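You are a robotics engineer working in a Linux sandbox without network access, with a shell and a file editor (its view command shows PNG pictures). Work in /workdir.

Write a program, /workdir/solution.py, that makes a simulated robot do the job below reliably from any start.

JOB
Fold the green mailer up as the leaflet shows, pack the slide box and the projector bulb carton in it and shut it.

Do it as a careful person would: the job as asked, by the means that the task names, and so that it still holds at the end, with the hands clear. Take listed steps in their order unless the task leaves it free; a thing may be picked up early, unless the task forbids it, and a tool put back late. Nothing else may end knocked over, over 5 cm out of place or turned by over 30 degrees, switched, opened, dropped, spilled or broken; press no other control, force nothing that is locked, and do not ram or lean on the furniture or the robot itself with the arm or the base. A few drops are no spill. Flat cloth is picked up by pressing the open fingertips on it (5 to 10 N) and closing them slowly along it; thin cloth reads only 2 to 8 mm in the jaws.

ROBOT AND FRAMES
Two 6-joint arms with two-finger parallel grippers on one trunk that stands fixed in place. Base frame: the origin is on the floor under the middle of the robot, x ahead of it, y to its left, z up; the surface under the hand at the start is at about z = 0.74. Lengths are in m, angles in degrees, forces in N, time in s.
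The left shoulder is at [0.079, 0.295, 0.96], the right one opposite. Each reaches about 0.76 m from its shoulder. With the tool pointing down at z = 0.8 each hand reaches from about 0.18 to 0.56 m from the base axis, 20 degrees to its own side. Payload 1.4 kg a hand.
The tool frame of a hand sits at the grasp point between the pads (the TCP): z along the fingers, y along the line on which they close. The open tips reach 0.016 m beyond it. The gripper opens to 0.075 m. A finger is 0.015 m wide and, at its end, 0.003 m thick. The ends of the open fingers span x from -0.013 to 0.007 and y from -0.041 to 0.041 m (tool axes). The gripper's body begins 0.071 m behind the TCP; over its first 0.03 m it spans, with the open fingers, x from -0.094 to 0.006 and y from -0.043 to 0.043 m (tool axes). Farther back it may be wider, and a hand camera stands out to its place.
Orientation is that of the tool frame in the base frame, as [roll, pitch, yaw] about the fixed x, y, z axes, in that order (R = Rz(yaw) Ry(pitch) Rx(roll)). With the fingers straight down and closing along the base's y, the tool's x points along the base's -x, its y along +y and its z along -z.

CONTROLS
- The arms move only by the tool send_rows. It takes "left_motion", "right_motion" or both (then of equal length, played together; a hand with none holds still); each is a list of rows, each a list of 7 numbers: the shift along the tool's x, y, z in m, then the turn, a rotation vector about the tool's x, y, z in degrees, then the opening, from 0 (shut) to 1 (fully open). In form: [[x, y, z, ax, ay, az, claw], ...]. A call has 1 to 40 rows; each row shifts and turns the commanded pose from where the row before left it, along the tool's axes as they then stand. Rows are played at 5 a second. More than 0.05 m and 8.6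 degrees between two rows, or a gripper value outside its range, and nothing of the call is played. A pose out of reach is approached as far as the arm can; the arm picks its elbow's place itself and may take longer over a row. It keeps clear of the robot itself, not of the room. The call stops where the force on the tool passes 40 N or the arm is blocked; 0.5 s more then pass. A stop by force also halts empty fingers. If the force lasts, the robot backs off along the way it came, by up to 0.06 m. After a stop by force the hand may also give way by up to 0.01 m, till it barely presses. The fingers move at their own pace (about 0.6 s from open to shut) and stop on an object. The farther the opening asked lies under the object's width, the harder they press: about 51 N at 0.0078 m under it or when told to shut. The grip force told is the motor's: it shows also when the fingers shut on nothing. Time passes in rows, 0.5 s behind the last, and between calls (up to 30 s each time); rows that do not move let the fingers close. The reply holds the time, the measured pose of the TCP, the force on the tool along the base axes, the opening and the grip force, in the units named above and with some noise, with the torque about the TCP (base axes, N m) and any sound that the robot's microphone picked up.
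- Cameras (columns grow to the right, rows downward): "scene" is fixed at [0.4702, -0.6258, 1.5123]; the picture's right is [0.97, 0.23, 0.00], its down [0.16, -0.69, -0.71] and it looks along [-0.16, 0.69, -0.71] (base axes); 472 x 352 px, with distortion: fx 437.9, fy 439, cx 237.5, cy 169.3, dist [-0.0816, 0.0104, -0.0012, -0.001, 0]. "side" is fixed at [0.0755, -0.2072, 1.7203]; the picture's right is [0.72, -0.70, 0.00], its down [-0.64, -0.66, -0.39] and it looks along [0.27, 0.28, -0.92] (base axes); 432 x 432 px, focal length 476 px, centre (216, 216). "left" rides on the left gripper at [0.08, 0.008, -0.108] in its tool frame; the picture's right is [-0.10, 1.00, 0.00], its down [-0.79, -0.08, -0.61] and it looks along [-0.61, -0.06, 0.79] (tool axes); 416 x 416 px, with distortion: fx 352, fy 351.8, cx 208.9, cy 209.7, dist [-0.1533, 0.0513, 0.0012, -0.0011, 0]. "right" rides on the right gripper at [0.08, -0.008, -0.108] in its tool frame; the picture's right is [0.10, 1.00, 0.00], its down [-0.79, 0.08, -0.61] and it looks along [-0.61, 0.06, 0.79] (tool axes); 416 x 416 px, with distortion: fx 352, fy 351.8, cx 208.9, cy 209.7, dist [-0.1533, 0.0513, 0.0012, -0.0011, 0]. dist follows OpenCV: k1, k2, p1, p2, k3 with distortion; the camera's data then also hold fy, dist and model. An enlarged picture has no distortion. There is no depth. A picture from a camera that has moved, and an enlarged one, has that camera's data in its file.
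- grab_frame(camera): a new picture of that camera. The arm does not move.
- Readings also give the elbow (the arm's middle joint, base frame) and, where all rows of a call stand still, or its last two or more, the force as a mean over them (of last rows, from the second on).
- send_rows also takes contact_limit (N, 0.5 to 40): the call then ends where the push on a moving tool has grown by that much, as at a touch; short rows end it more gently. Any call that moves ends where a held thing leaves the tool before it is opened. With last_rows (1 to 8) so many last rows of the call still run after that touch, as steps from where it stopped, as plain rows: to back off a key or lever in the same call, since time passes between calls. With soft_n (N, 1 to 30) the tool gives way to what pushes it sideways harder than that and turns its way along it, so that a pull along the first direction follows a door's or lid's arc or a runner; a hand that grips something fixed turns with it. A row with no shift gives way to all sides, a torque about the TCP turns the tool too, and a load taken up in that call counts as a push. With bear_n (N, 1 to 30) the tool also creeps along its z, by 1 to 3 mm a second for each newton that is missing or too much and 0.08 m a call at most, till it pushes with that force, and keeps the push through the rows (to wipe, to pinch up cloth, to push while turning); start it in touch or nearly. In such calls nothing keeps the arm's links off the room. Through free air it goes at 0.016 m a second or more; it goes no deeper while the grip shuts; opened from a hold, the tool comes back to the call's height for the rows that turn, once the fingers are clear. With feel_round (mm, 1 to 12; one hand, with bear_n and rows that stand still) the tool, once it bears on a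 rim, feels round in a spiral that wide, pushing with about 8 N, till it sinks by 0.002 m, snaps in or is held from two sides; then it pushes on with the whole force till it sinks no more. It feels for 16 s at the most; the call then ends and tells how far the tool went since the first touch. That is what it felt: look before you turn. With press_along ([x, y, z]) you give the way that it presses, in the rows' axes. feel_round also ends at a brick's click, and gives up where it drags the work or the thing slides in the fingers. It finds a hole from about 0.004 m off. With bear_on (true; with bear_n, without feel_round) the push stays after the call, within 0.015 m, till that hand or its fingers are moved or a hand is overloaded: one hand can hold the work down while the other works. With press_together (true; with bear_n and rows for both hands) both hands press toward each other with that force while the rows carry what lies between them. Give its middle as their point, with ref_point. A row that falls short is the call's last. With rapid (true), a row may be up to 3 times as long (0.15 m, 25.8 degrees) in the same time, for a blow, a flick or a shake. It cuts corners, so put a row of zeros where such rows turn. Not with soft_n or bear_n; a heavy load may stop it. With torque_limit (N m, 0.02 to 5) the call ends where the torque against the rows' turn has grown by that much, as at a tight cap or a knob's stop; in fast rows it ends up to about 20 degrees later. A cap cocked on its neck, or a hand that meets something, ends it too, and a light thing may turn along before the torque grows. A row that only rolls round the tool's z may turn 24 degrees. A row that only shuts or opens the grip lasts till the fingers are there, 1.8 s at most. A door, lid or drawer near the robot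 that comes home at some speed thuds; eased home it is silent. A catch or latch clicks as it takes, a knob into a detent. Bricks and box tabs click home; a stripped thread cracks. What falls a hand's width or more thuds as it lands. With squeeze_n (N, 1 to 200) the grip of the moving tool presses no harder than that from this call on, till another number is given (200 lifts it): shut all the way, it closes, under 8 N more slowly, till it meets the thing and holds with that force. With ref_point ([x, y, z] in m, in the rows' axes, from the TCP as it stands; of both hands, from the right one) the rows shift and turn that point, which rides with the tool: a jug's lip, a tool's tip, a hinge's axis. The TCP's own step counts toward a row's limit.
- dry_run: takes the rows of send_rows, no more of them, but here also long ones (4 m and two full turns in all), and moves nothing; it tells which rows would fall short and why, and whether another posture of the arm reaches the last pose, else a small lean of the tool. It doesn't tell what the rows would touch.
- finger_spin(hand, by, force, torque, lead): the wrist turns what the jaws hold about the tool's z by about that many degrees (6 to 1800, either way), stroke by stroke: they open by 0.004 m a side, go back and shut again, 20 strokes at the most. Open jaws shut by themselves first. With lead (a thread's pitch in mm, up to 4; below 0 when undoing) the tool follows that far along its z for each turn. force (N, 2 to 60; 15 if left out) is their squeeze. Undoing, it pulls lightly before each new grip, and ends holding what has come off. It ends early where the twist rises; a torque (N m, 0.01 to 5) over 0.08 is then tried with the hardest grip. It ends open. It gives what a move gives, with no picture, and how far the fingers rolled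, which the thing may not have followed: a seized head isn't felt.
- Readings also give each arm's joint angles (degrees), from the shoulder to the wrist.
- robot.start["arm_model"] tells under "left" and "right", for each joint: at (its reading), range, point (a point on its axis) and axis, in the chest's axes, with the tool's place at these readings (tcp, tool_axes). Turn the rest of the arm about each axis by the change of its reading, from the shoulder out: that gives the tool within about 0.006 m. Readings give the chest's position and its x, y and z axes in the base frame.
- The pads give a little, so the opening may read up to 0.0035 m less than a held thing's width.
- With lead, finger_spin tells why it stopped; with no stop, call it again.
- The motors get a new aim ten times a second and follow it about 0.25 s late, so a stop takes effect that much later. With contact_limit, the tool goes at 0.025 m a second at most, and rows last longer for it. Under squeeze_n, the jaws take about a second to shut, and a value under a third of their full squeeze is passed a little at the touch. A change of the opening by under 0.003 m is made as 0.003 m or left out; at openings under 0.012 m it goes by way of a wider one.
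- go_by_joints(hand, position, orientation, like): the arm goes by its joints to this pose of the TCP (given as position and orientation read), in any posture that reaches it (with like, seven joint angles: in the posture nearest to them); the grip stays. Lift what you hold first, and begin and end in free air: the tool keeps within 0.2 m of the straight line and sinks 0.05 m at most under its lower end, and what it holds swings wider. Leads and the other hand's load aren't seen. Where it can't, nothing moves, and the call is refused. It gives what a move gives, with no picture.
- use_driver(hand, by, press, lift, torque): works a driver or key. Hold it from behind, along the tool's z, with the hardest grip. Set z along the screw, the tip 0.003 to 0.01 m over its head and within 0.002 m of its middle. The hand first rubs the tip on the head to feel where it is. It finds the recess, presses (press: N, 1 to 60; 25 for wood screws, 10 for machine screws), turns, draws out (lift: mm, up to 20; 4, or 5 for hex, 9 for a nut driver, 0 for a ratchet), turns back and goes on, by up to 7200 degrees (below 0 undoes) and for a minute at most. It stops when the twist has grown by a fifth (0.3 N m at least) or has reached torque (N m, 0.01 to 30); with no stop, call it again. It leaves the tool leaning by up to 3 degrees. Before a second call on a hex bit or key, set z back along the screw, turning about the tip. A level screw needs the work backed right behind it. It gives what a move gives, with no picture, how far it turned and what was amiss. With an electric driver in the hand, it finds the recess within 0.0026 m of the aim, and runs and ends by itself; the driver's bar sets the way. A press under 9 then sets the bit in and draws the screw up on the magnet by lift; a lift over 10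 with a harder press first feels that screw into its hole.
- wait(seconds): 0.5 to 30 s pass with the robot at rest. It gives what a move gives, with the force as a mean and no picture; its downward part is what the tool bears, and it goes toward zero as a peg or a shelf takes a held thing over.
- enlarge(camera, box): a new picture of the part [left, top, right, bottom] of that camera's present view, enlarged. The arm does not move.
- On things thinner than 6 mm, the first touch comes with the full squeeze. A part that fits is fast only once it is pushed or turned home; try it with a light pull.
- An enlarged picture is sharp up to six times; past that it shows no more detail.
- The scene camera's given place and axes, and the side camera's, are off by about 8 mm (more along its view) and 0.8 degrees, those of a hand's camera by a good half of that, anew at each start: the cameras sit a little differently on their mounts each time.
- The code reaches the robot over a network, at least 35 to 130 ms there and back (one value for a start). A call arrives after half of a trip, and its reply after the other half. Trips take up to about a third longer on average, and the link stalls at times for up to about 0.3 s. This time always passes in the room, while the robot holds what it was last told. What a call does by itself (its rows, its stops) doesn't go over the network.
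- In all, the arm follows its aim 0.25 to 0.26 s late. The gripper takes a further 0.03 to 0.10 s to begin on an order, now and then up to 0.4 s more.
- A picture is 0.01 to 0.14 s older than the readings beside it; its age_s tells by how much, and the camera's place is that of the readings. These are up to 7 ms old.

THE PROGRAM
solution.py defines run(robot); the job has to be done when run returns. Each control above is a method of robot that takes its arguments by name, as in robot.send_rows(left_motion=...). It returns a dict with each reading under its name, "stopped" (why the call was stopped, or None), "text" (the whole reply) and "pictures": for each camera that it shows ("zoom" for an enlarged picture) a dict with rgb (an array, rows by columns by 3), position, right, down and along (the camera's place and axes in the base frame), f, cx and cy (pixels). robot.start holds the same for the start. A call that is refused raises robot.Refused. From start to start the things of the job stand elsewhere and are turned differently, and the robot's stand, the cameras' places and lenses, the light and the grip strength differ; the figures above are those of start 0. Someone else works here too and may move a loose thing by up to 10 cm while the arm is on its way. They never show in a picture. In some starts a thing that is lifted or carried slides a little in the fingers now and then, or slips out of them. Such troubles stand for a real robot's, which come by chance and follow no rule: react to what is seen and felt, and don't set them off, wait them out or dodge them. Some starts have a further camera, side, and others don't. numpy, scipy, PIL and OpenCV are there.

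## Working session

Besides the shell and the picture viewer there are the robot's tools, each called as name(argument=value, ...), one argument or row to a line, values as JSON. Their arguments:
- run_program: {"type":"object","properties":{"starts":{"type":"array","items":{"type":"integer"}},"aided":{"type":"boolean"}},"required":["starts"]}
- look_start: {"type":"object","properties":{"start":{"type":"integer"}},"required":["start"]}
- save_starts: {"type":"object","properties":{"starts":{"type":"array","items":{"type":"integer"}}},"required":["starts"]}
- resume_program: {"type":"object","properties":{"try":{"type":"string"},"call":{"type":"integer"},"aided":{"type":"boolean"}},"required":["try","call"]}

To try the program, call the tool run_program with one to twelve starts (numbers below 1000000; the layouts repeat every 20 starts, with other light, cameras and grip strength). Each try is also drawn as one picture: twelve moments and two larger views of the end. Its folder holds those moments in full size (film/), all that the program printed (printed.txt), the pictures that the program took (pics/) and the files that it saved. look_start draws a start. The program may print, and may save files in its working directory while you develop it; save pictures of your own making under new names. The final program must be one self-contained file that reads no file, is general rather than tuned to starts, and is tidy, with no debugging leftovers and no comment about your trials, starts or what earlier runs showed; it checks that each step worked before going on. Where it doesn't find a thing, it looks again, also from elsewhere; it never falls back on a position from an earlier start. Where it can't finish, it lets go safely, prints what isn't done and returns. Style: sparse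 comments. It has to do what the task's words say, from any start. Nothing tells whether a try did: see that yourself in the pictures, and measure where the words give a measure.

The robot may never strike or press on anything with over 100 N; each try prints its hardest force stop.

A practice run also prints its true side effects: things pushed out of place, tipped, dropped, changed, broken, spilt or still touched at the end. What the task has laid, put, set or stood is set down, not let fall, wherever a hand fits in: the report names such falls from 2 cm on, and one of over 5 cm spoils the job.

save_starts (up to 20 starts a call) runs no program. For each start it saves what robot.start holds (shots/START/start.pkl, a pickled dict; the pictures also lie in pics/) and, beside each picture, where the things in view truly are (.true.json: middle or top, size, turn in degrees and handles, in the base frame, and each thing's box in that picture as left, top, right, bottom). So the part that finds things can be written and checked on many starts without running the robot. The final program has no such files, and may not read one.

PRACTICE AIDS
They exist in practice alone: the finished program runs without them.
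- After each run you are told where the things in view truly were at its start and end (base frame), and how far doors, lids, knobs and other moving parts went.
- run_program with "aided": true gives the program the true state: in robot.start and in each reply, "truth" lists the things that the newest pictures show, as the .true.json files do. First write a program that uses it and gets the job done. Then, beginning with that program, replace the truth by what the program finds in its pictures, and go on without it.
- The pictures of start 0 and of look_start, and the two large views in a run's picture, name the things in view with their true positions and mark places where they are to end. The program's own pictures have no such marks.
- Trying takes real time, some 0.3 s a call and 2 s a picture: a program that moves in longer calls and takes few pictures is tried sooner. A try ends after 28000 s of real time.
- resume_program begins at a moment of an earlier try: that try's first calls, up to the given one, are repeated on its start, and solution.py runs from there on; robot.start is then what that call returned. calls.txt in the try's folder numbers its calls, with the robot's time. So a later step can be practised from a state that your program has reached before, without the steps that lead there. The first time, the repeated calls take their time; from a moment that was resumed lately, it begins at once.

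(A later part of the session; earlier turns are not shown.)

```bash
cd /workdir && sed -n 318,670p src/job.py
```

```text
                self.move(side, Goal(T), step=0.045, turn=8, rest=2)
                views.append(self.eyes.grab(side))
            except Trouble:
                pass
        self.move(side, Goal(pose([0.3, 0, 0.95]) @ sided(side, pose(0.25 * Y, lean(0)))), step=0.045, turn=8)
        self.retire(side)
        return views

    def survey(self):
        """Finds the blank, and uses it to learn where the arms and the cameras truly are."""
        self.retire(*SIDES)
        for _ in range(4):
            views = [self.eyes.grab(name) for name in self.eyes.lens]
            self.frame = scan(greenness(views), faces(self.angle, 0.022), station(0.33), 0.25, 70, 14)
            points = at(self.frame, 1.2 * RIM)
            views = [self.eyes.zoom(name, points) for name in self.eyes.fixed] + self.tour("left") + self.tour("right")
            views += [self.eyes.zoom(name, points) for name in self.eyes.fixed]
            views = [v for v in views if self.eyes.align(v, self.frame, 0.07)]
            if min(sum(v.name == s for v in views) for s in SIDES) < 7:
                continue
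            self.frame, misfits = self.eyes.calibrate(views, self.frame)
            log_survey(views, misfits)
            for s in SIDES:
                self.arms[s].resync()
            if np.sort(misfits)[-2] < 2.5:
                return
        raise Trouble("the mailer is not found")

    def see(self, doubt={}):
        """Looks where the mailer is and how it is folded. The creases in doubt may be anywhere in their ranges."""
        extremes = [faces({**self.angle, **{c: span[k] for c, span in doubt.items()}}, 0.02) for k in (0, 1)]
        views = self.eyes.look(at(self.frame, np.vstack(extremes)))
        if views:
            frame, angle, share = track(views, self.frame, self.angle, doubt, self.loose)
            log_see(views, frame, angle, doubt, share)
            if share < 0.35:
                raise Trouble("the mailer is not where it should be")
            self.frame, self.angle = pose([*frame[:2, 3], TABLE + HALF], rot(Z, swing(X, frame[:3, 0], Z))), angle

    def locate(self, doubt={}):
        """Looks for the mailer where it was, and then all round."""
        with suppress(Trouble):
            return self.see(doubt)
        for _ in self.viewpoints(SIDES):
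            views = [self.eyes.grab(name) for name in self.eyes.lens]
            self.frame = scan(greenness(views), faces(self.angle, 0.016), self.frame, 0.16, 45, 14)
            with suppress(Trouble):
                return self.see(doubt)
        raise Trouble("the mailer is not found")

    def watch(self, *sides):
        """Takes the hands to where their cameras see the mailer from the side."""
        self.arms.go({s: self.point(s, (-10, 215, 120), lean(30, 0, X), FULL) for s in sides}, rest=2)

    def square(self):
        """Clears the table and slides the blank in front of the robot, little farther out than it has reached so far."""
        for name in SIZE:
            self.find(name)
        self.home = station(np.clip(at(self.frame, RIM)[:, 0].max() + 0.008 - LENGTH, 0.27, 0.305))
        cleared = {name: self.clear(name, sweep(self.frame, self.home), ELBOW_ROOM) for name in SIZE}
        self.locate()
        self.drag(self.home)
        for name in SIZE:
            if not cleared[name]:
                self.find(name)
            if not self.clear(name, ELBOW_ROOM):
                raise Trouble(f"the {name} stays in the way")

    def lift_back(self):
        """A finger slips under the ear and lifts the back wall, as far as the holding hand leaves it room."""
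        gap, room = 0.06, self.frame[0, 3] > 0.29
        tip, most, stiff = pad(gap), 107 if room else 70, 2 * (self.angle["back"] < 12)

        def finger(a, v=66):
            R = aimed(np.interp(a, (70, 120), (81, 71)), np.interp(a, (70, 100), (5, -2)), np.clip(a - 42, 0, 70))
            return self.point("left", behind(1, a, 55, v, 2), R, gap, fold_force(1, a, 55, 15) + np.interp(a, (35, 70), (stiff, 0)) * Z, tip)

        def wedge(p, tilt=69, push=(0, 0, 0)):
            return self.point("left", p, aimed(tilt, 5), gap, push, tip)

        self.move("left", self.point("left", (70, 165, 70), aimed(30, 25), gap, tip=tip), wedge((95, 150, 25)))
        self.hold("right", *((-24, 45) if room else (268 - 1000 * self.frame[0, 3], 22)), lean(42, 0, X), 0.05)
        self.move("left", wedge((95, 142, 1)), wedge((95, 140, 1), push=(0, 0, -1.5)), wedge((95, 100, 1), push=(0, -1.5, -1.5)), step=0.005)
        self.against("left", [wedge((95, 88, 1), push=(0, -2.5, -1.5)), wedge((95, 66, 1), push=(0, -4, -1))], step=0.004, rest=3)
        log('wedged', 'left')
        self.against("left", [wedge((96, 66, 10), 72, (0, -2, 2)), finger(27)], turn=3)
        log('under', 'left')
        self.against("left", [finger(a) for a in np.linspace(34, most, most // 10)])
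        self.arms.wait(8)
        log('raised', 'left')
        self.against("left", [slack(finger(*k)) for k in ((0.75 * most, 70), (0.6 * most, 74), (0.47 * most, 78), (0.47 * most, 150))])
        self.rise("right", 0.03)
        self.move("left", self.point("left", (60, 200, 120), aimed(45, -20)))
        self.see({"back": (0, 90), "left back ear": (0, 50)})

    def raise_back(self):
        def lifted():
            return at(panel_poses(np.eye(4), self.angle)["left back ear"], mm(95, 127, 0))[2]

        def step(attempt):
            self.drag(station(0.305) if self.angle["back"] > 20 else self.home, 1.8)
            if lifted() < 0.008:
                self.watch("right")
                self.travel("left", self.point("left", (80, 94, 60), lean(0)).T, FULL, 0.8)
                self.pry("left", 80, 127, -Y, 25)
                self.see({"left back ear": (0, 50)})
            if lifted() > 0.006:
                self.lift_back()

        self.loose = ["back"]
        self.insist(step, {"back": 44}, 8)

    def over_back(self, attempt):
        """Pinches an ear, whose crease passes the turn on to the wall, and bends the wall as far over as it goes."""
        self.drag(station(0.32), 4.5)
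        first, asked, ear = self.angle["back"], 146, max(self.angle["left back ear"], np.interp(self.angle["back"], (44, 56), (7, 2)))

        def grip(a, away=0, gap=None, down=0.0, ear=ear):
            T, flatter = (panel_poses(np.eye(4), {"back": a, "left back ear": e})["left back ear"] for e in (ear, min(ear, 8)))
            R = flatter[:3, :3] @ axes(rot(Z, -57) @ -Y, Z)
            return self.point("left", 1000 * at(T, mm(85, 106, 0)) - away * R[:, 2], R, gap, (0, 0, -down))

        def bent(a, down, ear=0.0):
            return grip(a, down=down, ear=np.interp(a, (62, 90, 127, 160), (ear, 0, 0, -30)))

        self.move("right", self.point("right", (-10, 170, 70), lean(42, 0, X), 0.07))
        self.move("left", grip(first, 75, 0.028), grip(first, 35), grip(first), step=0.02)
        self.move("left", Goal(gap=0), rest=6, squeeze_n=50)
        log('pinched', 'left')
        self.frame, self.angle["back"] = station(0.34) @ pose(R=rot(Z, -2)), max(first, 62)
        self.move("left", grip(self.angle["back"], down=0.3), step=0.008, turn=3, rest=2)
        self.see()
        self.hold("right", -10, 155, lean(42, 0, X), 0.07)
        self.move("left", *[bent(a, np.interp(a, (55, 110), (2.5, 6)), ear) for a in np.linspace(self.angle["back"], asked, 15)], rest=2)
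        self.angle["left back ear"] = 0
        for _ in range(3):
            log(f'over {asked:.0f}', 'left')
            self.see({"back": (100, 150)})
            if self.angle["back"] > 141:
                break
            asked += min(7, 145 - self.angle["back"])
            self.move("left", bent(asked, 7), turn=3, rest=2)
        self.arms.wait(12)
        self.move("left", *[bent(a, np.interp(a, (90, 130), (0.5, 5))) for a in np.linspace(asked, 86, 10)])
        self.move("left", Goal(gap=0.028, push=0 * Z), rest=3, squeeze_n=200)
        self.move("left", grip(84, 60, ear=0), self.point("left", (30, 200, 120), aimed(40)))
        self.rise("right", 0.06)
        self.see({"back": (20, 100)})

    def back_wall(self):
        self.insist(self.over_back, {"back": 77}, 3)

    def pry_front(self, attempt):
        self.drag(TRAY, 2 if attempt else 1)
        self.move("right", self.point("right", (-10, 170, 80), lean(40, 0, X)))
        self.pry("left", -116.3 + self.angle["front"] / 8, 66, X, 29)
        self.see({"front": (0, 50)})

    def over_front(self, attempt):
        """A fingertip bends the front wall as far over as it goes. It pushes near the holding hand, so as not to turn the mailer."""
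        def finger(a):
            flank = np.radians(max(a, 76))
            p = behind(-1, a, 64.6, -70, 5) + 12 * np.array([np.cos(flank), 0, -np.sin(flank)])
            force = fold_force(-1, a, 55, 10, np.interp(a, (10, 50, 80), (1.5, 0.7, 0.3)))
            return self.point("left", np.maximum(p, (-200, -100, 6)), lean(35, 21, X), 0, force)

        self.drag(TRAY, 2.5)
        self.hold("right", -10, 150, lean(42, 0, X), 0.07)
        first, asked = self.angle["front"], 156 + 6 * attempt
        self.travel("left", pose(mm(-12, 0, 20)) @ finger(first).T, 0, 0.83)
        self.move("left", Goal(pose(-0.012 * X) @ finger(first).T), step=0.004)
        self.against("left", [finger(a) for a in np.linspace(first, asked, 2 + int((asked - first) / 7))])
        log('fold', 'left')
        self.arms.wait(14)
        self.against("left", [slack(finger(a)) for a in np.linspace(asked, 65, 5)[1:]])
        self.see({"front": (20, 100)})
        self.rise("left", 0.06)

    def front_wall(self):
        self.insist(self.pry_front, {"front": 15}, 7)
        self.loose = ["back", "front"]
        self.insist(self.over_front, {"front": 77}, 3)

    def ear(self, side, wall):
        """Turns an ear in and presses it against its wall, so that it springs back to about square.
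        Only the fingertip touches it, low down, as the wall would give otherwise."""
        (end, off), name = (1, 5) if wall == "back" else (-1, -10), f"left {wall} ear"
        tilts, yaws = ((-5, -5, 0, 19), (45, 55, 75, 75)) if wall == "back" else ((12, 12, 3, -10), (70,) * 4)

        def finger(a, shift=(0, 0, 0)):
            T = panel_poses(np.eye(4), {wall: 78, name: a})[name]
            tilt, yaw = (np.interp(a, (0, 45, 100, 160), k) for k in (tilts, yaws))
            p = np.maximum(1000 * at(T, mm(end * 69, 112, -6)), (-99, 0, 15)) + shift
            force = np.interp(a, (-10, 10, 50, 80, 170), (0, 3, 3, 1.8, 1.8))
            return self.point(side, p, rot(X, -37) @ rot(Y, -tilt) @ rot(Z, yaw) @ lean(0), 0, force * T[:3, 2])

        self.move(side, finger(-25, (0, 75, 80)), finger(-25, (off, 42, 28)))
        self.move(side, finger(-25, (off, 0, 0)), finger(-20), step=0.015)
        self.against(side, [finger(a) for a in np.linspace(-10, 175, 21)])
        log('ear', side)
        self.arms.wait(2)
        self.against(side, [slack(finger(a)) for a in np.linspace(175, 70, 12)[1:]] + [slack(finger(65, (0, 65, 85)))])
        self.see({f"{side} {wall} ear": (0, 130), wall: (50, 90)})

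    def turn_ears(self, side):
        """The other hand stands in the box, where its fingers also keep the walls from passing upright."""
        holder, R = other(side), lean(15, 0, X)

        def step(attempt):
            if not self.holds(holder):
                self.shift(holder, 2)
                self.make_way(side)
                self.rise(holder, max(0, 0.84 - self.arms[holder].aim[2, 3]))
                self.move(holder, self.point(holder, (-5, 120, 100), R, 0.05), self.point(holder, (0, 45, 90), R))
                self.hold(holder, 0, 45, R, FULL)
                self.see()
            self.ear(side, wall)

        for wall in ("back", "front"):
            self.insist(step, {f"{side} {wall} ear": 80}, 3)
        self.unload(holder, 0.09)

    def ears(self):
        self.unload("right", 0.09)
        for side in SIDES[::-1]:
            self.turn_ears(side)

    def pinch_front(self, side):
        """Takes the front wall between the pads and holds it upright."""
        def grip(a, up=0, gap=None, push=0, back=0):
            R = rot(Y, a - 90 - back) @ lean(24, 0, X)
            return self.point(side, behind(-1, a, 44, 48, 0) - up * R[:, 2], R, gap, (0, 0, -push))

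        first = self.angle["front"]
        back = np.clip(first - 72, 0, 17)
        self.move(side, grip(first, 65, 0.04, back=back), grip(first, back=back), grip(first, back=back / 6))
        self.move(side, Goal(gap=0), rest=6, squeeze_n=30)
        log('pinched', side)
        self.move(side, grip(first, push=4), grip(89, push=8), turn=4)
        self.angle["front"] = 89
        self.see()

    def prop_back(self, side):
        def finger(a, v=69, off=4, f=0):
            return self.point(side, behind(1, a, 48, v, off), aimed(77, 9), 0, (-f, 0, 0))

        clear, first = self.point(side, (10, 165, 90), lean(42, 18), 0), min(78, self.angle["back"] - 2)
        self.move(side, clear, finger(first, 150, 12), finger(first, off=10), step=0.02)
        self.move(side, finger(90, f=2), step=0.004, rest=4)
        self.move(side, finger(76, off=6), step=0.004)
        self.move(side, finger(76, 150, 12), clear, step=0.02)
        self.see({"back": (60, 92)})

    def raise_flap(self, side):
        """A finger stands the side flap up and bends it over the ears. To let it under a flat flap, the holder tips the mailer.
        A flap that is creased already is pushed up by its outer wall, and one that is bent enough is only held there."""
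        holder, (outer, top, inner) = other(side), side_creases(side)
        level, bear, sign = self.arms[holder].aim, self.arms[holder].push[2] * Z, 1 if side == "left" else -1
        bend = self.angle[top] + self.angle[inner]

        def arc(centre, a, r, force, out=42, near=24):
            c, s = np.cos(np.radians(a)), np.sin(np.radians(a))
            return self.point(side, (-30, centre[0] + r * c, centre[1] + r * s), lean(out, near), 0, (0, -s * force, c * force))

        def lifting(a, r):
            return arc((83.3, 0), a, r, np.interp(a, (3, 25), (0, 130 / r)), np.interp(a, (20, 70), (52, 42)), np.interp(a, (10, 50), (10, 24)))

        self.move(side, self.point(side, (-30, 238, 70), lean(52, 10), 0))
        if bend < 22:
            tipped = about(at(self.frame, mm(0, -sign * 83.3, 0)), self.frame[:3, 0], 6.5 * sign) @ level
            self.arms.go({holder: Goal(tipped, push=-Z), side: lifting(2.5, 150)}, step=0.015, turn=2, rest=2)
            self.move(side, lifting(3, 123), step=0.01)
            self.arms.go({holder: Goal(level, push=bear), side: lifting(5, 121)}, step=0.008, turn=2)
            self.angle.update({c: max(5, self.angle[c]) for c in (outer, top, inner)})
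            self.see({outer: (0, self.angle[outer] + 15)})
            self.against(side, [lifting(a + bend / 2, 118) for a in range(15, 90, 10)])
        else:
            self.move(side, lifting(3, 130), slack(lifting(8, 62)), step=0.015)
            self.against(side, [lifting(a, 55) for a in range(20, 91, 10)] + [lifting(90, 76 if bend < 68 else 46)])
        if bend < 68:
            self.against(side, [arc((83.3, 65), a, 51, 2) for a in np.linspace(90 + bend, 165, 6)])
            self.angle.update({top: 72, inner: 12})
        self.angle[outer] = 90
        self.see({outer: (0, 100), top: (0, 130)})
        if self.angle[outer] < 70 or self.angle[top] < 45:
            raise Trouble(f"the {side} flap has not come up")

    def sweep_in(self, side):
        """The other hand takes the flap over and sweeps the inner wall down, with the first one behind the outer wall."""
        sweeper, (outer, top, inner) = other(side), side_creases(side)
        droop = np.radians(np.clip(self.angle[outer] + self.angle[top] + self.angle[inner] - 180, 0, 40))
        v, z = 48 * np.cos(droop) - 75 - 65 * np.cos(np.radians(self.angle[outer])), 68 - 48 * np.sin(droop)
        if self.holds(sweeper):
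            self.move(sweeper, Goal(gap=0.03, push=0 * Z), rest=2, squeeze_n=200)
            self.rise(sweeper, 0.075)
        self.move(sweeper, self.point(sweeper, (-20, 10, 120), lean(20, 23), 0), self.point(sweeper, (-3, -27, 105), lean(20, 23)))
        self.move(sweeper, self.point(sweeper, (-3, v, z), lean(20, 23), 0, (0, 0, -2)), step=0.01)
        R = lean(42, 24)
        if not self.holds(side) or self.where(side)[2] > 58:
            self.move(side, self.point(side, (-30, 55, 100), R, 0), self.point(side, (-10, 108, 85), R), self.point(side, (-10, 96, 45), R), step=0.02)
        self.see({top: (40, 130)})
        for v, z, out, push, back in ((-38, 44, 25, (-1, -2), 0), (-50, 23, 30, (-1.5, -1), 1), (-64, 11, 38, (-3, -1), 3)):
            self.arms.go({sweeper: self.point(sweeper, (-10, v, z), lean(out, 23), 0, (0, *push)), side: self.point(side, (-10, 88, 40), R, 0, (0, -back, 0))}, step=0.012)
            log('in', sweeper)

    def clamp(self, side):
        """The two hands squeeze the walls onto the ears. The one inside then draws its wall down and plants itself on the base."""
        sweeper, R = other(side), lean(42, 24)
        for z, push, back in ((11, (-6, 0), 6), (11, (-10, 0), 10), (11, (-12, 0), 12), (5, (-8, -6), 8), (5, (-4, -10), 2)):
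            self.arms.go({sweeper: self.point(sweeper, (-10, -72, z), lean(40, 24), 0, (0, *push)), side: self.point(side, (-10, 88, 22), R, 0, (0, -back, 0))}, step=0.012, rest=2)
            log('in', sweeper)
        self.move(side, Goal(push=0 * Z), self.point(side, (-10, 115, 70), R))
        self.angle.update({side + " top": 81, side + " inner": 95})
        self.see({side + " outer": (40, 92)})
        if self.angle[side + " outer"] < 75:
            raise Trouble(f"the {side} flap has sprung back")

    def presser(self, side, z, push=(0, 0), v=78, u=-12):
        return self.point(side, (u, v, z), lean(17, 24), 0.004, (0, *push))

    def seat(self, side):
        """Presses on the top strip while the other hand keeps the tab over its slot."""
        sweeper = other(side)
        self.move(side, self.presser(side, 110, v=130), self.presser(side, 85))
        self.move(side, self.presser(side, 71), self.presser(side, 69, (0, -6)), step=0.005, rest=2)
        for f, b, z, d in ((6, 4, 5, 4), (10, 5, 10, 0), (14, 5, 12, 0), (18, 5, 12, 0), (18, 1, 12, 0)):
            if not self.arms.clicks:
                self.arms.go({sweeper: self.point(sweeper, (-8, -73, z), lean(42, 24), 0, (0, -b, -d)), side: self.presser(side, 69, (-0.5 * b, -f))}, rest=4)
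                log(f'seat {f} {self.arms.clicks}', side)

    def latch(self, side):
        """Works the inner wall home till its tab is heard to click. The hand on top holds the box down while the other leaves it."""
        sweeper = other(side)

        def inside(p, out, down=0):
            return self.point(sweeper, p, lean(out, 24), 0, (0, 0, -down))

        for attempt in range(3):
            if attempt:
                self.arms.go({sweeper: inside((-10, -72, 5), 40, 10), side: self.presser(side, 69, (0, -6))})
                self.move(side, self.presser(side, 70), self.presser(side, 90), self.presser(side, 110, v=130))
                self.see()
                self.move(side, self.point(side, (-10, 110, 70), lean(42, 24), 0), self.point(side, (-10, 90, 22), lean(42, 24)), step=0.015)
            self.clamp(side)
            if not self.arms.clicks and self.angle["back"] < 87:
                self.prop_back(side)
            self.seat(side)
            if self.arms.clicks:
                break
        self.arms.go({sweeper: inside((-10, -68, 9), 41), side: self.presser(side, 68, (-3.5, -14), 77)}, rest=2)
        log('pressed', side)
        self.move(sweeper, inside((-13, -55, 25), 40), inside((-18, -10, 80), 35), step=0.012)
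        log('out', sweeper)
```

```bash
cd /workdir && cat src/base.py src/model.py src/arms.py src/tools.py
```

```text
import re
from contextlib import contextmanager, suppress
from copy import copy

import cv2
import numpy as np
from scipy.linalg import block_diag
from scipy.optimize import least_squares
from scipy.spatial.transform import Rotation as Rot

X, Y, Z = np.eye(3)
SIDES = ("left", "right")


def unit(v):
    v = np.asarray(v, float)
    return v / np.sqrt(v @ v)


def rot(axis, deg):
    x, y, z = unit(axis)
    K, a = np.array([[0, -z, y], [z, 0, -x], [-y, x, 0]]), np.radians(deg)
    return np.eye(3) + np.sin(a) * K + (1 - np.cos(a)) * K @ K


def pose(p=(0, 0, 0), R=np.eye(3)):
    T = np.eye(4)
    T[:3, :3], T[:3, 3] = R, p
    return T


def inv(T):
    return pose(-T[:3, :3].T @ T[:3, 3], T[:3, :3].T)


def at(T, p):
    return np.asarray(p, float) @ T[:3, :3].T + T[:3, 3]


def about(point, axis, deg):
    R = rot(axis, deg)
    return pose(point - R @ np.asarray(point, float), R)


def turn_of(R):
    return Rot.from_matrix(R).as_rotvec(degrees=True)


def misfit(A, B):
    D = inv(A) @ B
    return np.r_[D[:3, 3], turn_of(D[:3, :3])]


def axes(z, y):
    """Tool orientation with the fingers along z, closing as nearly along y as they can."""
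    z = unit(z)
    x = unit(np.cross(y, z))
    return np.column_stack([x, np.cross(z, x), z])


def blend(A, B, s, roll=0.0):
    """The pose at the share s of the way from A to B, which includes that roll about z."""
    R = A[:3, :3] @ Rot.from_rotvec(s * turn_of(A[:3, :3].T @ B[:3, :3] @ rot(Z, -roll)), degrees=True).as_matrix()
    return pose(A[:3, 3] + s * (B[:3, 3] - A[:3, 3]), R @ rot(Z, s * roll))


def swing(a, b, axis):
    """The angle about axis that takes a toward b."""
    return np.degrees(np.arctan2(np.cross(a, b) @ axis, a @ b - (a @ axis) * (b @ axis)))


class Kin:
    """One arm's kinematics in the base frame."""

    def __init__(self, model, chest):
        use = [0, 1, 3, 4, 5, 6]
        self.q0 = np.array(model["at"])[use]
        self.lo, self.hi = np.array(model["range"])[use].T
        self.point = p = np.array(model["point"])[use] + chest
        self.axis = a = np.array([unit(model["axis"][i]) for i in use])
        self.tool = pose(np.add(model["tcp"], chest), Rot.from_matrix(np.array(model["tool_axes"]).T).as_matrix())
        self.wrist = p[5] + (p[4] - p[5]) @ a[5] * a[5]

    def chain(self, q):
        """The tool's pose, and each joint's place and axis."""
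        R, t, points, spins = np.eye(3), np.zeros(3), [], []
        for a, p, d in zip(self.axis, self.point, q - self.q0):
            points.append(R @ p + t)
            spins.append(R @ a)
            J = rot(a, d)
            R, t = R @ J, t + R @ (p - J @ p)
        return pose(t, R) @ self.tool, np.array(points), np.array(spins)

    def solve(self, T):
        """Joint angles for the pose T, and the degrees to spare at the tightest joint (below 0: out of reach)."""
        p, a, w = self.point, self.axis, self.wrist
        D = T @ inv(self.tool)
        pan = swing(w - p[0], at(D, w) - p[0], a[0])
        D = about(p[0], a[0], -pan) @ D
        roll = D[:3, :3] @ a[5]
        bend = np.degrees(np.arccos(np.clip(roll @ a[1], -1, 1)) - np.arccos(a[5] @ a[1])) * np.sign(np.cross(a[1], a[5]) @ a[4])
        pitch = swing(rot(a[4], bend) @ a[5], roll, a[1])
        spin = swing(a[4], (rot(a[1], pitch) @ rot(a[4], bend)).T @ D[:3, :3] @ a[4], a[5])
        upper, fore = p[2] - p[1], p[3] - p[2]
        span = at(D, w) - rot(a[1], pitch) @ (w - p[3]) - p[1]
        cosine = (span @ span - upper @ upper - fore @ fore) / (2 * np.linalg.norm(upper) * np.linalg.norm(fore))
        elbow = np.degrees(np.arccos(np.clip(cosine, -1, 1))) - swing(upper, fore, a[1])
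        lift = swing(upper + rot(a[1], elbow) @ fore, span, a[1])
        q = (self.q0 + [pan, lift, elbow, pitch - lift - elbow, bend, spin] + 180) % 360 - 180
        return q, min((q - self.lo).min(), (self.hi - q).min(), 200 * (0.99 - cosine))


def mm(*v):
    return np.array(v, float) / 1000


HALF = 0.0015


def blank():
    """The mailer's panels as name: (parent, hinge point, hinge axis, outline). Its x points to the lid, its y to the left."""
    def both(*half):
        return mm(*half, *[(u, -v) for u, v in half[::-1]])

    panels = {
        "base": (None, None, None, both((-51.7, 83.3), (51.7, 83.3))),
        "front": ("base", mm(-51.7, 0, 0), Y, both((-106.3, 0.1), (-109.2, 7.1), (-116.3, 10), (-116.3, 80), (-51.7, 80))),
        "back": ("base", mm(51.7, 0, 0), -Y, both((51.7, 80), (116.7, 80))),
        "lid": ("back", mm(116.7, 0, 0), -Y, both((116.7, 72), (216.5, 72))),
        "tuck": ("lid", mm(216.5, 0, 0), -Y, both((216.5, 67.5), (254.6, 67.5), (264.6, 64.8), (271.9, 57.5), (274.6, 47.5))),
    }
    ear = [(54.8, 80), (54.8, 123.6), (58.5, 127.2), (98.7, 127.2), (113, 101.7), (113.5, 80)]
    wing = [(119.5, 72), (122, 84.3), (126.8, 96.5), (134, 106.6), (145.4, 116.7), (161.6, 128), (190, 128), (208.5, 72)]
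    for side, s in (("left", 1), ("right", -1)):
        for name, parent, hinge, outline in (
                ("front ear", "front", 80, [(-u, v) for u, v in ear]),
                ("back ear", "back", 80, ear),
                ("wing", "lid", 72, wing),
                ("outer", "base", 83.3, [(-53, 83.3), (-53, 148.3), (53, 148.3), (53, 83.3)]),
                ("top", side + " outer", 148.3, [(-48.8, 148.3), (-48.7, 155.3), (48.7, 155.3), (48.8, 148.3)]),
                ("inner", side + " top", 155.3, [(-48.7, 155.3), (-46, 218.3), (46, 218.3), (48.7, 155.3)])):
            panels[side + " " + name] = (parent, mm(0, s * hinge, 0), s * X, mm(*outline) * [1, s])
    return panels


PANELS = blank()
CREASES = list(PANELS)[1:]


def panel_poses(frame, angle):
    out = {"base": frame}
    for name in CREASES:
        parent, point, axis, _ = PANELS[name]
        out[name] = out[parent] @ about(point, axis, angle[name]) if angle.get(name) else out[parent]
    return out


STIFF = np.array([80.0, 80, 80, 10, 10, 10])
FLEX = np.array([0, 0.01, 0.16, 0.33, 0, 0])
SLACK = np.array([0.13, 0.36, 0.16, 0.2, 0.23, 0.17])
FULL = 0.075
TIP = mm(0, 0, 16)


class Trouble(Exception):
    pass


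class Arm:
    """One arm: turns true poses into commands, and readings into true poses."""

    def __init__(self, side, start):
        self.side = side
        self.kin = Kin(start["arm_model"][side], np.array(start["chest position"]))
        self.offset, self.stand = np.zeros(6), np.eye(4)
        self.update(start)
        self.gap, self.cmd, self.adrift = self.opening, self.read, False
        self.taken = None  # where the item in the hand came from
        self.resync()
        self.trail = [self.aim]

    def resync(self):
        self.push, self.way = np.zeros((2, 6))
        self.aim = self.true()
        self.aim_q = self.solve(self.aim)[0]

    def update(self, reply):
        s = self.side
        self.read = pose(reply[s + "_position"], Rot.from_euler("xyz", reply[s + "_orientation"], degrees=True).as_matrix())
        self.q = self.kin.solve(self.read)[0]
        self.force = np.array(reply.get(s + "_mean force", reply[s + "_contact_force"]))
        self.opening = reply[s + "_finger_gap"]

    def torques(self, q, push):
        """Joint torques from the arm's weight, and from a push: a force and a torque at the TCP."""
        F, p, a = self.kin.chain(q)
        centres = np.array([p[0], (p[1] + p[2]) / 2, (p[2] + p[3]) / 2, p[4], p[5], at(F, [-0.04, 0, -0.08])])
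        weights = 9.81 * np.array([0, 1.2, 1.0, 0.5, 0.4, 0.7])
        moment = np.cumsum((weights[:, None] * centres)[::-1], 0)[::-1] - np.cumsum(weights[::-1])[::-1, None] * p
        return (a * np.cross(moment, -Z)).sum(1), np.cross(a, F[:3, 3] - p) @ push[:3] + a @ push[3:]

    def bent(self, q):
        return q + FLEX * np.subtract(*self.torques(q, self.push))

    def true_q(self):
        return self.bent(self.q) + self.offset

    def true(self):
        return self.stand @ self.kin.chain(self.true_q())[0]

    def solve(self, T):
        return self.kin.solve(inv(self.stand) @ T)

    def raised(self, T, height):
        """T lifted to that height, or as near it as the arm reaches: a list of one pose or none."""
        lifts = np.arange(height - T[2, 3], 0, -0.02)
        return [P for P in (pose(Z * lift) @ T for lift in lifts) if self.solve(P)[1] > 4][:1]

    def long_roll(self, T):
        """The wrist's roll on the way to T, where it is so long that the shortest turn might go the wrong way round."""
        roll = (self.solve(T)[0] - self.aim_q)[5] * (self.kin.axis[5] @ self.kin.tool[:3, 2])
        return roll if abs(roll) > 130 else 0.0

    def order(self, T, gap, push, tip):
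        """The command that takes the tool to the true pose T, where it pushes with that force. At the end of its reach it leans about its tip."""
        for _ in range(16):
            q, spare = self.solve(T)
            way = np.clip(self.way + (q - self.aim_q) / 0.08, -1, 1)
            weight, load = self.torques(q, push)
            motors = q - self.offset - FLEX * (weight - load) + np.degrees(load / STIFF) + SLACK * way
            motors[5] += np.clip(np.clip(motors[5], self.kin.lo[5] + 2, self.kin.hi[5] - 2) - motors[5], -6, 6)
            cmd = self.kin.chain(motors)[0]
            if spare > -3 and self.kin.solve(cmd)[1] > 1.5:
                break
            T = about(at(T, tip), np.cross(T[:3, 2], (at(T, -10 * TIP) - self.kin.point[0]) * [1, 1, 0]), 1) @ T
        else:
            raise Trouble(f"the {self.side} hand cannot reach {T[:3, 3].round(3)}")
        self.trail = self.trail + [T] if push.any() else [T]
        self.aim, self.aim_q, self.way, self.gap, self.push = T, q, way, gap, push
        return cmd, gap

    def relative(self, orders):
        rows = []
        for cmd, gap in orders:
            D, self.cmd = inv(self.cmd) @ cmd, cmd
            rows.append([*map(float, D[:3, 3]), *map(float, turn_of(D[:3, :3])), float(np.clip(gap / FULL, 0, 1))])
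        return rows


class Goal:
    """A tool pose, an opening and a push; what is None stays. The tool's point tip goes there in a line, and bears the push."""

    def __init__(self, T=None, gap=None, push=None, tip=TIP, twist=0.0):
        self.T, self.gap, self.push, self.tip, self.twist = T, gap, push, tip, twist


class Arms:
    def __init__(self, robot):
        self.robot, self.now, self.clicks = robot, robot.start, 0
        self.arm = {s: Arm(s, robot.start) for s in SIDES}

    def __getitem__(self, side):
        return self.arm[side]

    def listen(self, reply):
        self.clicks += "click" in reply["text"]
        return reply

    def take(self, reply):
        self.now = self.listen(reply)
        for a in self.arm.values():
            a.update(reply)

    def wait(self, seconds):
        self.take(self.robot.wait(seconds=seconds))

    def go(self, paths, step=0.03, turn=7.5, rest=0, **options):
        """Moves the hands through their lists of goals, in step with each other."""
        paths = {s: p if isinstance(p, list) else [p] for s, p in paths.items()}
        plans = {s: copy(self[s]) for s in paths}
        rows = {s: [] for s in paths}
        for k in range(max(map(len, paths.values()))):
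            legs, n = {}, 1
            for s, path in paths.items():
                a, g = plans[s], path[k] if k < len(path) else Goal()
                T = a.aim if g.T is None else g.T
                A, B, roll = a.aim @ pose(g.tip), T @ pose(g.tip), a.long_roll(T)
                push = a.push if g.push is None else np.r_[g.push, np.cross(B[:3, :3] @ g.tip, g.push) + g.twist * Z]
                legs[s] = (A, B, roll, g.tip, np.r_[a.gap, a.push], np.r_[a.gap if g.gap is None else g.gap, push])
                n = max(n, np.linalg.norm(B[:3, 3] - A[:3, 3]) / step, np.linalg.norm(push - a.push) / 5,
                        50 * np.linalg.norm(turn_of(A[:3, :3].T @ blend(A, B, 0.02, roll)[:3, :3])) / turn)
            for f in np.linspace(0, 1, int(np.ceil(n - 1e-6)) + 1)[1:]:
                for s, (A, B, roll, tip, old, new) in legs.items():
                    mix = old + f * (new - old)
                    rows[s].append(plans[s].order(blend(A, B, f, roll) @ pose(-tip), mix[0], mix[1:], tip))
        for s in paths:
            vars(self[s]).update(vars(plans[s]))
        self.play({s: r + r[-1:] * rest for s, r in rows.items()}, **options)
        for a in map(self.arm.get, paths):
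            if a.adrift and not a.push.any() and at(a.aim, TIP)[2] > 0.785:
                self.wait(0.5)
                log('drift')
                a.cmd, a.adrift = a.kin.chain(a.q + SLACK * a.way)[0], False

    def play(self, orders, **options):
        """Sends the commands. A call that ends because a row falls a little short, because card slips from the fingers or at a single jolt, goes on."""
        jolts = 0
        while all(orders.values()):
            passed = {s: [self[s].cmd] + [cmd for cmd, _ in o] for s, o in orders.items()}
            rows = {s + "_motion": self[s].relative(o[:40]) for s, o in orders.items()}
            long = any(np.linalg.norm(r[:3]) > 0.049 or np.linalg.norm(r[3:6]) > 8.5 for rs in rows.values() for r in rs)
            self.take(self.robot.send_rows(**rows, **options, **({"rapid": True} if long else {})))
            stopped, done, fatal = self.now["stopped"], 40, False
            shorts = re.findall(r"(left|right) hand out of reach.*?row (\d+).*?short by ([\d.]+) m and ([\d.]+)", self.now["text"])
            if stopped:
                log_stop(stopped, orders)
                row, slipped = re.search(r"row (\d+)", stopped), "held thing" in stopped
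                done, jolts = int(row[1]) if row else 40, jolts + (0.4 if slipped else 1)
                if slipped:
                    fatal = any(self[s].taken is not None for s in orders)
                    for s in orders:
                        self[s].taken = None
                else:
                    fatal = any(np.linalg.norm(self[s].push[:3]) > 19 for s in orders)
                    done = np.argmin(sum(np.linalg.norm([T[:3, 3] - self[s].read[:3, 3] for T in passed[s][:done]], axis=1) for s in orders))
                fatal |= jolts > 1
                orders = self.resumed({s: o[min(done, len(o) - 1):] for s, o in orders.items()})
            else:
                if shorts:
                    log(f'SHORT {shorts} ' + re.search(r"out of reach(.{0,70})", self.now["text"])[1])
                    done, fatal = int(shorts[0][1]), any(float(m) > 0.02 or float(deg) > 12 for *_, m, deg in shorts)
                    for s in orders:
                        self[s].cmd = passed[s][done]
                for s, _, m, deg in shorts:
                    step = np.linalg.norm(misfit(*passed[s][done - 1:done + 1]).reshape(2, 3), axis=1) @ (500, 1)
                    back = min(1, (500 * float(m) + float(deg)) / (step + 1e-6))
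                    self[s].cmd, self[s].adrift = blend(self[s].cmd, passed[s][done - 1], back), True
                orders = {s: o[done:] for s, o in orders.items()}
            if fatal:
                for s in orders:
                    self[s].resync()
                raise Trouble(f"a move ended early ({stopped or 'out of reach'})")

    def resumed(self, left_over):
        """A stop tells both hands to stay where they are. These orders ease them back into what they were doing."""
        orders, count = {}, max(map(len, left_over.values()))
        for s, a in self.arm.items():
            rest = left_over.get(s, [(a.cmd, a.gap)] * count)
            orders[s] = [(blend(a.read, rest[0][0], f), rest[0][1]) for f in (0.35, 0.7)] + rest
            a.cmd, a.adrift = a.read, True
        return orders



MIRROR = np.diag([1.0, -1, 1, 1])


def other(side):
    return SIDES[1 - SIDES.index(side)]


def lean(out, near=0.0, closing=Y):
    """A left hand's orientation: from upright its wrist leans to the left by out and toward the robot by near."""
    return axes(-(rot(X, -out) @ rot(Y, -near) @ Z), closing)


def placed(p, R, tip=TIP):
    """The tool pose that has its point tip at p, which is in mm."""
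    return pose(mm(*p) - R @ tip, R)


def sided(side, T):
    return T if side == "left" else MIRROR @ T @ MIRROR


def aimed(tilt, bearing=0.0, roll=0.0):
    """A left hand's orientation: the wrist is tilted from upright toward the left, and from there by bearing toward the robot.
    With no roll the fingers close in the plane of the tilt; a roll of 90 has the camera under the hand."""
    return rot(Z, bearing) @ rot(X, -tilt) @ rot(Z, -roll) @ np.diag([-1.0, 1, -1])
```

```bash
cd /workdir && cp -r src v/src147 && cat g19.py; cat clr.py; sed -n 1,80p fake.py
```

```text
from fake import *
import fake
R=dry(first='close',last='close'); J=fake.JOB
for x in (.365,.39):
  for first in (44,53):
    J.frame=station(x); J.angle.update(dict.fromkeys(CREASES,90.)); J.angle.update(lid=first,tuck=60); J.watch('left','right'); REC.clear(); J.lay_lid()
    ang={**J.angle,'lid':first,'tuck':62}; print(x,first,len(REC),'spare',min(r[6] for r in REC),'lean',max(r[7] for r in REC))
    rs=[r for r in REC if r[1]=='right']; ls=[r for r in REC if r[1]=='left']
    if first==44:
      for r in rs[:len(rs)//2+1:3]: clr.report('r',J.frame,ang,{'right':(r[2],r[3])},15)
      k=min(rs,key=lambda r:-r[2][1,3])
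      for r in ls[::8]: clr.report('l',J.frame,ang,{'left':(r[2],r[3]),'right':(k[2],0)},-99)
      P=clr.body('right',k[2],0)[0]; print({n:int(1000*((p[:,0]-.55-.364*(p[:,2]-.74))*.94+p[:,3]).max()) for n,p in P.items()})
print(k[2].round(3)); P=clr.body('right',k[2],0)[0]
for n,p in P.items(): print(n,p[np.argmin(p[:,2]-p[:,3])].round(3))
print(aimed(65,-6).round(2)); print([r[2][:3,3].round(3).tolist() for r in rs[:24:2]])
import pickle
for f in ('base','model','arms'): exec(open(f'/workdir/src/{f}.py').read())
from scipy.spatial.distance import cdist
st=pickle.load(open('/workdir/shots/18/start.pkl','rb'))
K={s:Kin(st['arm_model'][s],np.array(st['chest position'])) for s in SIDES}
def line(a,b,r,step=8):
    a,b=np.array(a,float),np.array(b,float); n=max(2,int(np.linalg.norm(b-a)/step)+1)
    return np.c_[np.linspace(a,b,n),np.full(n,r)]
import functools
@functools.lru_cache(None)
def hand(gap,sign):
    P={}; f=[]; t0=[]
    for z,x0 in ((15,-5),(10,-11),(4,-17),(-3,-24),(-11,-32),(-20,-41),(-30,-52),(-40,-66),(-52,-96)):
        r=(2.5+.28*(16-z))/2
        for s in (1,-1): (t0 if z>5 else f).append(line([6-r,s*(gap/2+r),z],[x0+r,s*(gap/2+r),z],r))
    P['tip']=np.vstack(t0); P['finger']=np.vstack(f)
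    w=max(44,gap/2+27)
    P['rail']=np.vstack([line([-91,y,z],[-1,y,z],7,10) for y in np.linspace(-37,37,7) for z in (-67,-81)]+[line([-91,s*(w-5),-65],[-1,s*(w-5),-65],5,10) for s in (1,-1)])
    P['box']=line([-85,-5,-97],[-85,5,-97],12)
    P['cyl']=line([-44,0,-100],[-44,0,-170],29,15)
    P['cam']=np.vstack([line([-15,0,-122],[80,8*sign,-122],6),line([88,8*sign,-121],[88,8*sign,-121],18)])
    return {k:v/1000 for k,v in P.items()}
def body(s,T,gap):
    k=K[s]; q,m=k.solve(T); F,p,a=k.chain(q)
    P={n:np.c_[at(T,v[:,:3]),v[:,3]] for n,v in hand(round(gap*1000),1 if s=='left' else -1).items()}
    w=at(T,[-.044,0,-.166])
    P['m5']=line(w*1e3,(w+a[4]*.042)*1e3,30,15)/1e3
    P['j4']=line(p[3]*1e3,p[4]*1e3,32,15)/1e3
    P['fore']=line(p[2]*1e3,p[3]*1e3,32,15)/1e3
    return P,q,m
def poly_d(Q,O):
    A,B=O,np.roll(O,-1,0); E=B-A; D=Q[:,None]-A
    t=np.clip((D*E).sum(2)/(E*E).sum(1),0,1); d=np.linalg.norm(D-t[...,None]*E,axis=2).min(1)
    c=((A[:,1]>Q[:,1:])!=(B[:,1]>Q[:,1:]))&(Q[:,:1]<A[:,0]+(Q[:,1:]-A[:,1])*E[:,0]/np.where(E[:,1]==0,1e-12,E[:,1]))
    return np.where(c.sum(1)%2,0,d)
def dists(P,frame,ang):
    out={}; names=list(P); S=np.vstack([P[n] for n in names]); idx=np.cumsum([0]+[len(P[n]) for n in names[:-1]])
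    def put(k,d):
        for n,v in zip(names,np.minimum.reduceat(d-S[:,3],idx)): out[n,k]=v*1000
    for k,T in panel_poses(frame,ang).items():
        if abs(T[2,2]-1)<1e-6 and T[2,3]<.742: continue
        Q=at(inv(T),S[:,:3]); put(k,np.hypot(poly_d(Q[:,:2],PANELS[k][3]),Q[:,2])-HALF)
    put('table',S[:,2]-.743)
    d=np.maximum(np.array([-1,-1,.80])-S[:,:3],S[:,:3]-[.16,1,.89]); put('plate',np.linalg.norm(np.maximum(d,0),axis=1)+np.minimum(d.max(1),0))
    return out
def report(tag,frame,ang,hands,below=12,skip=('tip',)):
    B={}; s=tag
    for side,(T,gap) in hands.items():
        P,q,m=body(side,T,gap); B[side]=P; d=dists(P,frame,ang)
        s+=f" | {side[0]} q{q.round().astype(int).tolist()} sp{m:.0f} "+" ".join(f"{a}/{b.replace('left ','L').replace('right ','R')}:{v:.0f}" for (a,b),v in sorted(d.items(),key=lambda kv:kv[1]) if v<below and a not in skip)
    if len(B)==2:
        d={(i,j):(cdist(a[:,:3],b[:,:3])-a[:,3:]-b[:,3]).min()*1000 for i,a in B['left'].items() for j,b in B['right'].items()}
        k=min(d,key=d.get); s+=f" | LR {k[0]}/{k[1]}:{d[k]:.0f}"
    print(s)
from lib import *
import lib, clr, builtins
G=lib.__dict__
G['f3']=lambda *a:''
for n in ("log_stop","log",'log_see','log_shot','log_item','log_survey','peek','log_lean'): G[n]=lambda *a,**k:None
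exec(open('src/job.py').read(),G)
REC=[]; STAGE=['']
class FR:
    def __init__(s): s.start=pickle.load(open('shots/18/start.pkl','rb'))
def play(self,orders,**o):
    for s,r in orders.items():
        a=self[s]; a.cmd=a.read=r[-1][0]; a.q=a.kin.solve(a.read)[0]; a.opening=max(a.gap,JOB.width if a.gap==0 and o.get('squeeze_n') else 0)
    if STAGE[0].startswith('seat') and o.get('rest',1): pass
_order=lib.Arm.order
def order(self,T,gap,push,tip):
    r=_order(self,T,gap,push,tip); REC.append((STAGE[0],self.side,self.aim,max(gap,self.opening if gap==0 else 0),JOB.frame,dict(JOB.angle),self.solve(self.aim)[1],np.linalg.norm(turn_of(self.aim[:3,:3].T@T[:3,:3])))); return r
lib.Arm.order=order; lib.Arm.true=lambda s:s.__dict__.get('aim') if 'aim' in s.__dict__ else s.kin.chain(s.q)[0]
lib.Arms.play=play; lib.Arms.wait=lambda s,t:None
class FJ(lib.Job):
    width=0; off=np.eye(4); ear_rest=17; lids=[0,78,90,92]
    def see(self,doubt={}):
        f=sys._getframe(1).f_code.co_name
        for c,(lo,hi) in doubt.items():
            if c=='left back ear' and f!='ear': v=self.ear_rest
            elif c=='back': v={'lift_back':54 if self.frame[0,3]>.29 else 30,'over_back':144 if lo>=100 else 84,'ear':63,'prop_back':84}[f]
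            elif c=='front': v={'pry_front':22,'over_front':85,'ear':70}[f]
            elif c=="lid": v={"look_at_wing":0,"lay_lid":48 if hi<80 else 78,"shut":90,"locate":90}[f]
            elif c=="tuck" and f=="lay_lid": v=115
            else: v=57 if c=='tuck' else 97 if 'ear' in c or 'wing' in c else self.angle[c]
            self.angle[c]=v
    def slide(self,t):
        lib.Job.slide(self,t); self.frame=t@self.off
    def seat(self,side):
        lib.Job.seat(self,side); self.arms.clicks+=1
    def find(self,n): self.width=SIZE[n][1]
    def spot_item(self,n,T): self.k=getattr(self,'k',0)+1; return self.k%2==0
STAGES=[s.__name__ for _,s in lib.STEPS]
def dry(home=.305,off=np.eye(4),first='raise_back',last=None,**kw):
    global JOB
    REC.clear(); STAGE[0]=''; JOB=FJ(FR()); JOB.lids=[0,45,78,90,48,48,25,25,45,78,90,75,75,85,92]; JOB.__dict__.update(kw); JOB.off=off; JOB.home=station(home); JOB.frame=station(home+.02)@off; JOB.item={n:PARK[s] for n,s in zip(SIZE,SIDES)}
    JOB.retire(*SIDES); S=STAGES; JOB.drag(station(home))
    for n in S[S.index(first):S.index(last)+1 if last else None]:
        STAGE[0]=n; JOB.width=0
        try: getattr(JOB,n)()
        except Trouble as e: builtins.print(n,'TROUBLE',e)
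    return list(REC)
if __name__=='__main__':
    H=np.full((140,240),.2); who=np.full(H.shape,-1); S=STAGES
    for home in (.27,.305):
        R=dry(home); print(len(R))
        for n in S:
            r=[x for x in R if x[0]==n]
            if not r: continue
            pl=[];
            for x in r:
                P=np.vstack(list(clr.body(x[1],x[2],x[3])[0].values()))
                d=np.maximum(np.array([-1,-1,.80])-P[:,:3],P[:,:3]-[.16,1,.89]); pl.append((np.linalg.norm(np.maximum(d,0),axis=1)-P[:,3]).min())
                if n=='pack': continue
                for p in P[P[:,2]-P[:,3]<.82]:
                    k=int(p[3]/.005+.5); i,j=int((.75-p[0])/.005),int((.6-p[1])/.005); dd=p[3]**2-.005**2*(np.mgrid[-k:k+1,-k:k+1]**2).sum(0); h=np.where(dd>-1e-5,p[2]-np.sqrt(np.abs(dd))-.74,1); sl=np.s_[i-k:i+k+1,j-k:j+k+1]
                    who[sl]=np.where(h<H[sl],S.index(n),who[sl]); H[sl]=np.minimum(H[sl],h)
            if min(x[6] for x in r)<8 or min(pl)<.02: print(home,n,len(r),'spare %.0f lean %.0f plate %.0f'%(min(x[6] for x in r),max(x[7] for x in r),1000*min(pl)))
    im=np.full(H.shape+(3,),255,np.uint8)
    for h,c in ((.06,(220,220,220)),(.042,(150,220,220)),(.031,(80,160,255)),(.022,(90,90,240))): im[H<h]=c
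    im=cv2.resize(im,None,fx=6,fy=6,interpolation=0); px=lambda P:(np.c_[(.6-P[:,1]),(.75-P[:,0])]*1200).astype(np.int32)
    for v in np.arange(-.5,.6,.1): cv2.line(im,*map(tuple,px(np.array([[.05,v],[.75,v]])).tolist()),(120,120,120),1); cv2.putText(im,f'{v:.1f}',tuple(px(np.array([[.63,v]]))[0].tolist()),0,.5,0)
    for v in np.arange(.1,.75,.1): cv2.line(im,*map(tuple,px(np.array([[v,-.6],[v,.6]])).tolist()),(120,120,120),1); cv2.putText(im,f'{v:.1f}',tuple(px(np.array([[v,.43]]))[0].tolist()),0,.5,0)
    for i in range(2,140,5):
        for j in range(2,240,5):
            if H[i,j]<.042: cv2.putText(im,str(who[i,j]),(j*6-6,i*6+6),0,.4,0)
    for s,n in zip(SIDES,SIZE): cv2.polylines(im,[px(footprint(n,PARK[s]))],True,(255,0,0),2)
    for k in range(20):
        for n,t in truth_of(k).items():
            if 'size' in t and 'centre' in t and not n.startswith('green') and 'goal' not in n and max(t['size'])<.6:
                h=np.array(t['size'])/2; c=(200,0,200) if 'leaflet' in n else (0,160,0) if any(n.endswith(i) for i in SIZE) else (0,0,0)
                if n.startswith('green') or (c==(0,160,0) and 1): continue
                cv2.polylines(im,[px(rectangle(pose(t['centre'],rot(Z,t.get('yaw',0))),-h,h))],True,c,1)
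    cv2.imwrite('v/a.png',im[0:700,200:1250]); print(list(enumerate(S)))
```

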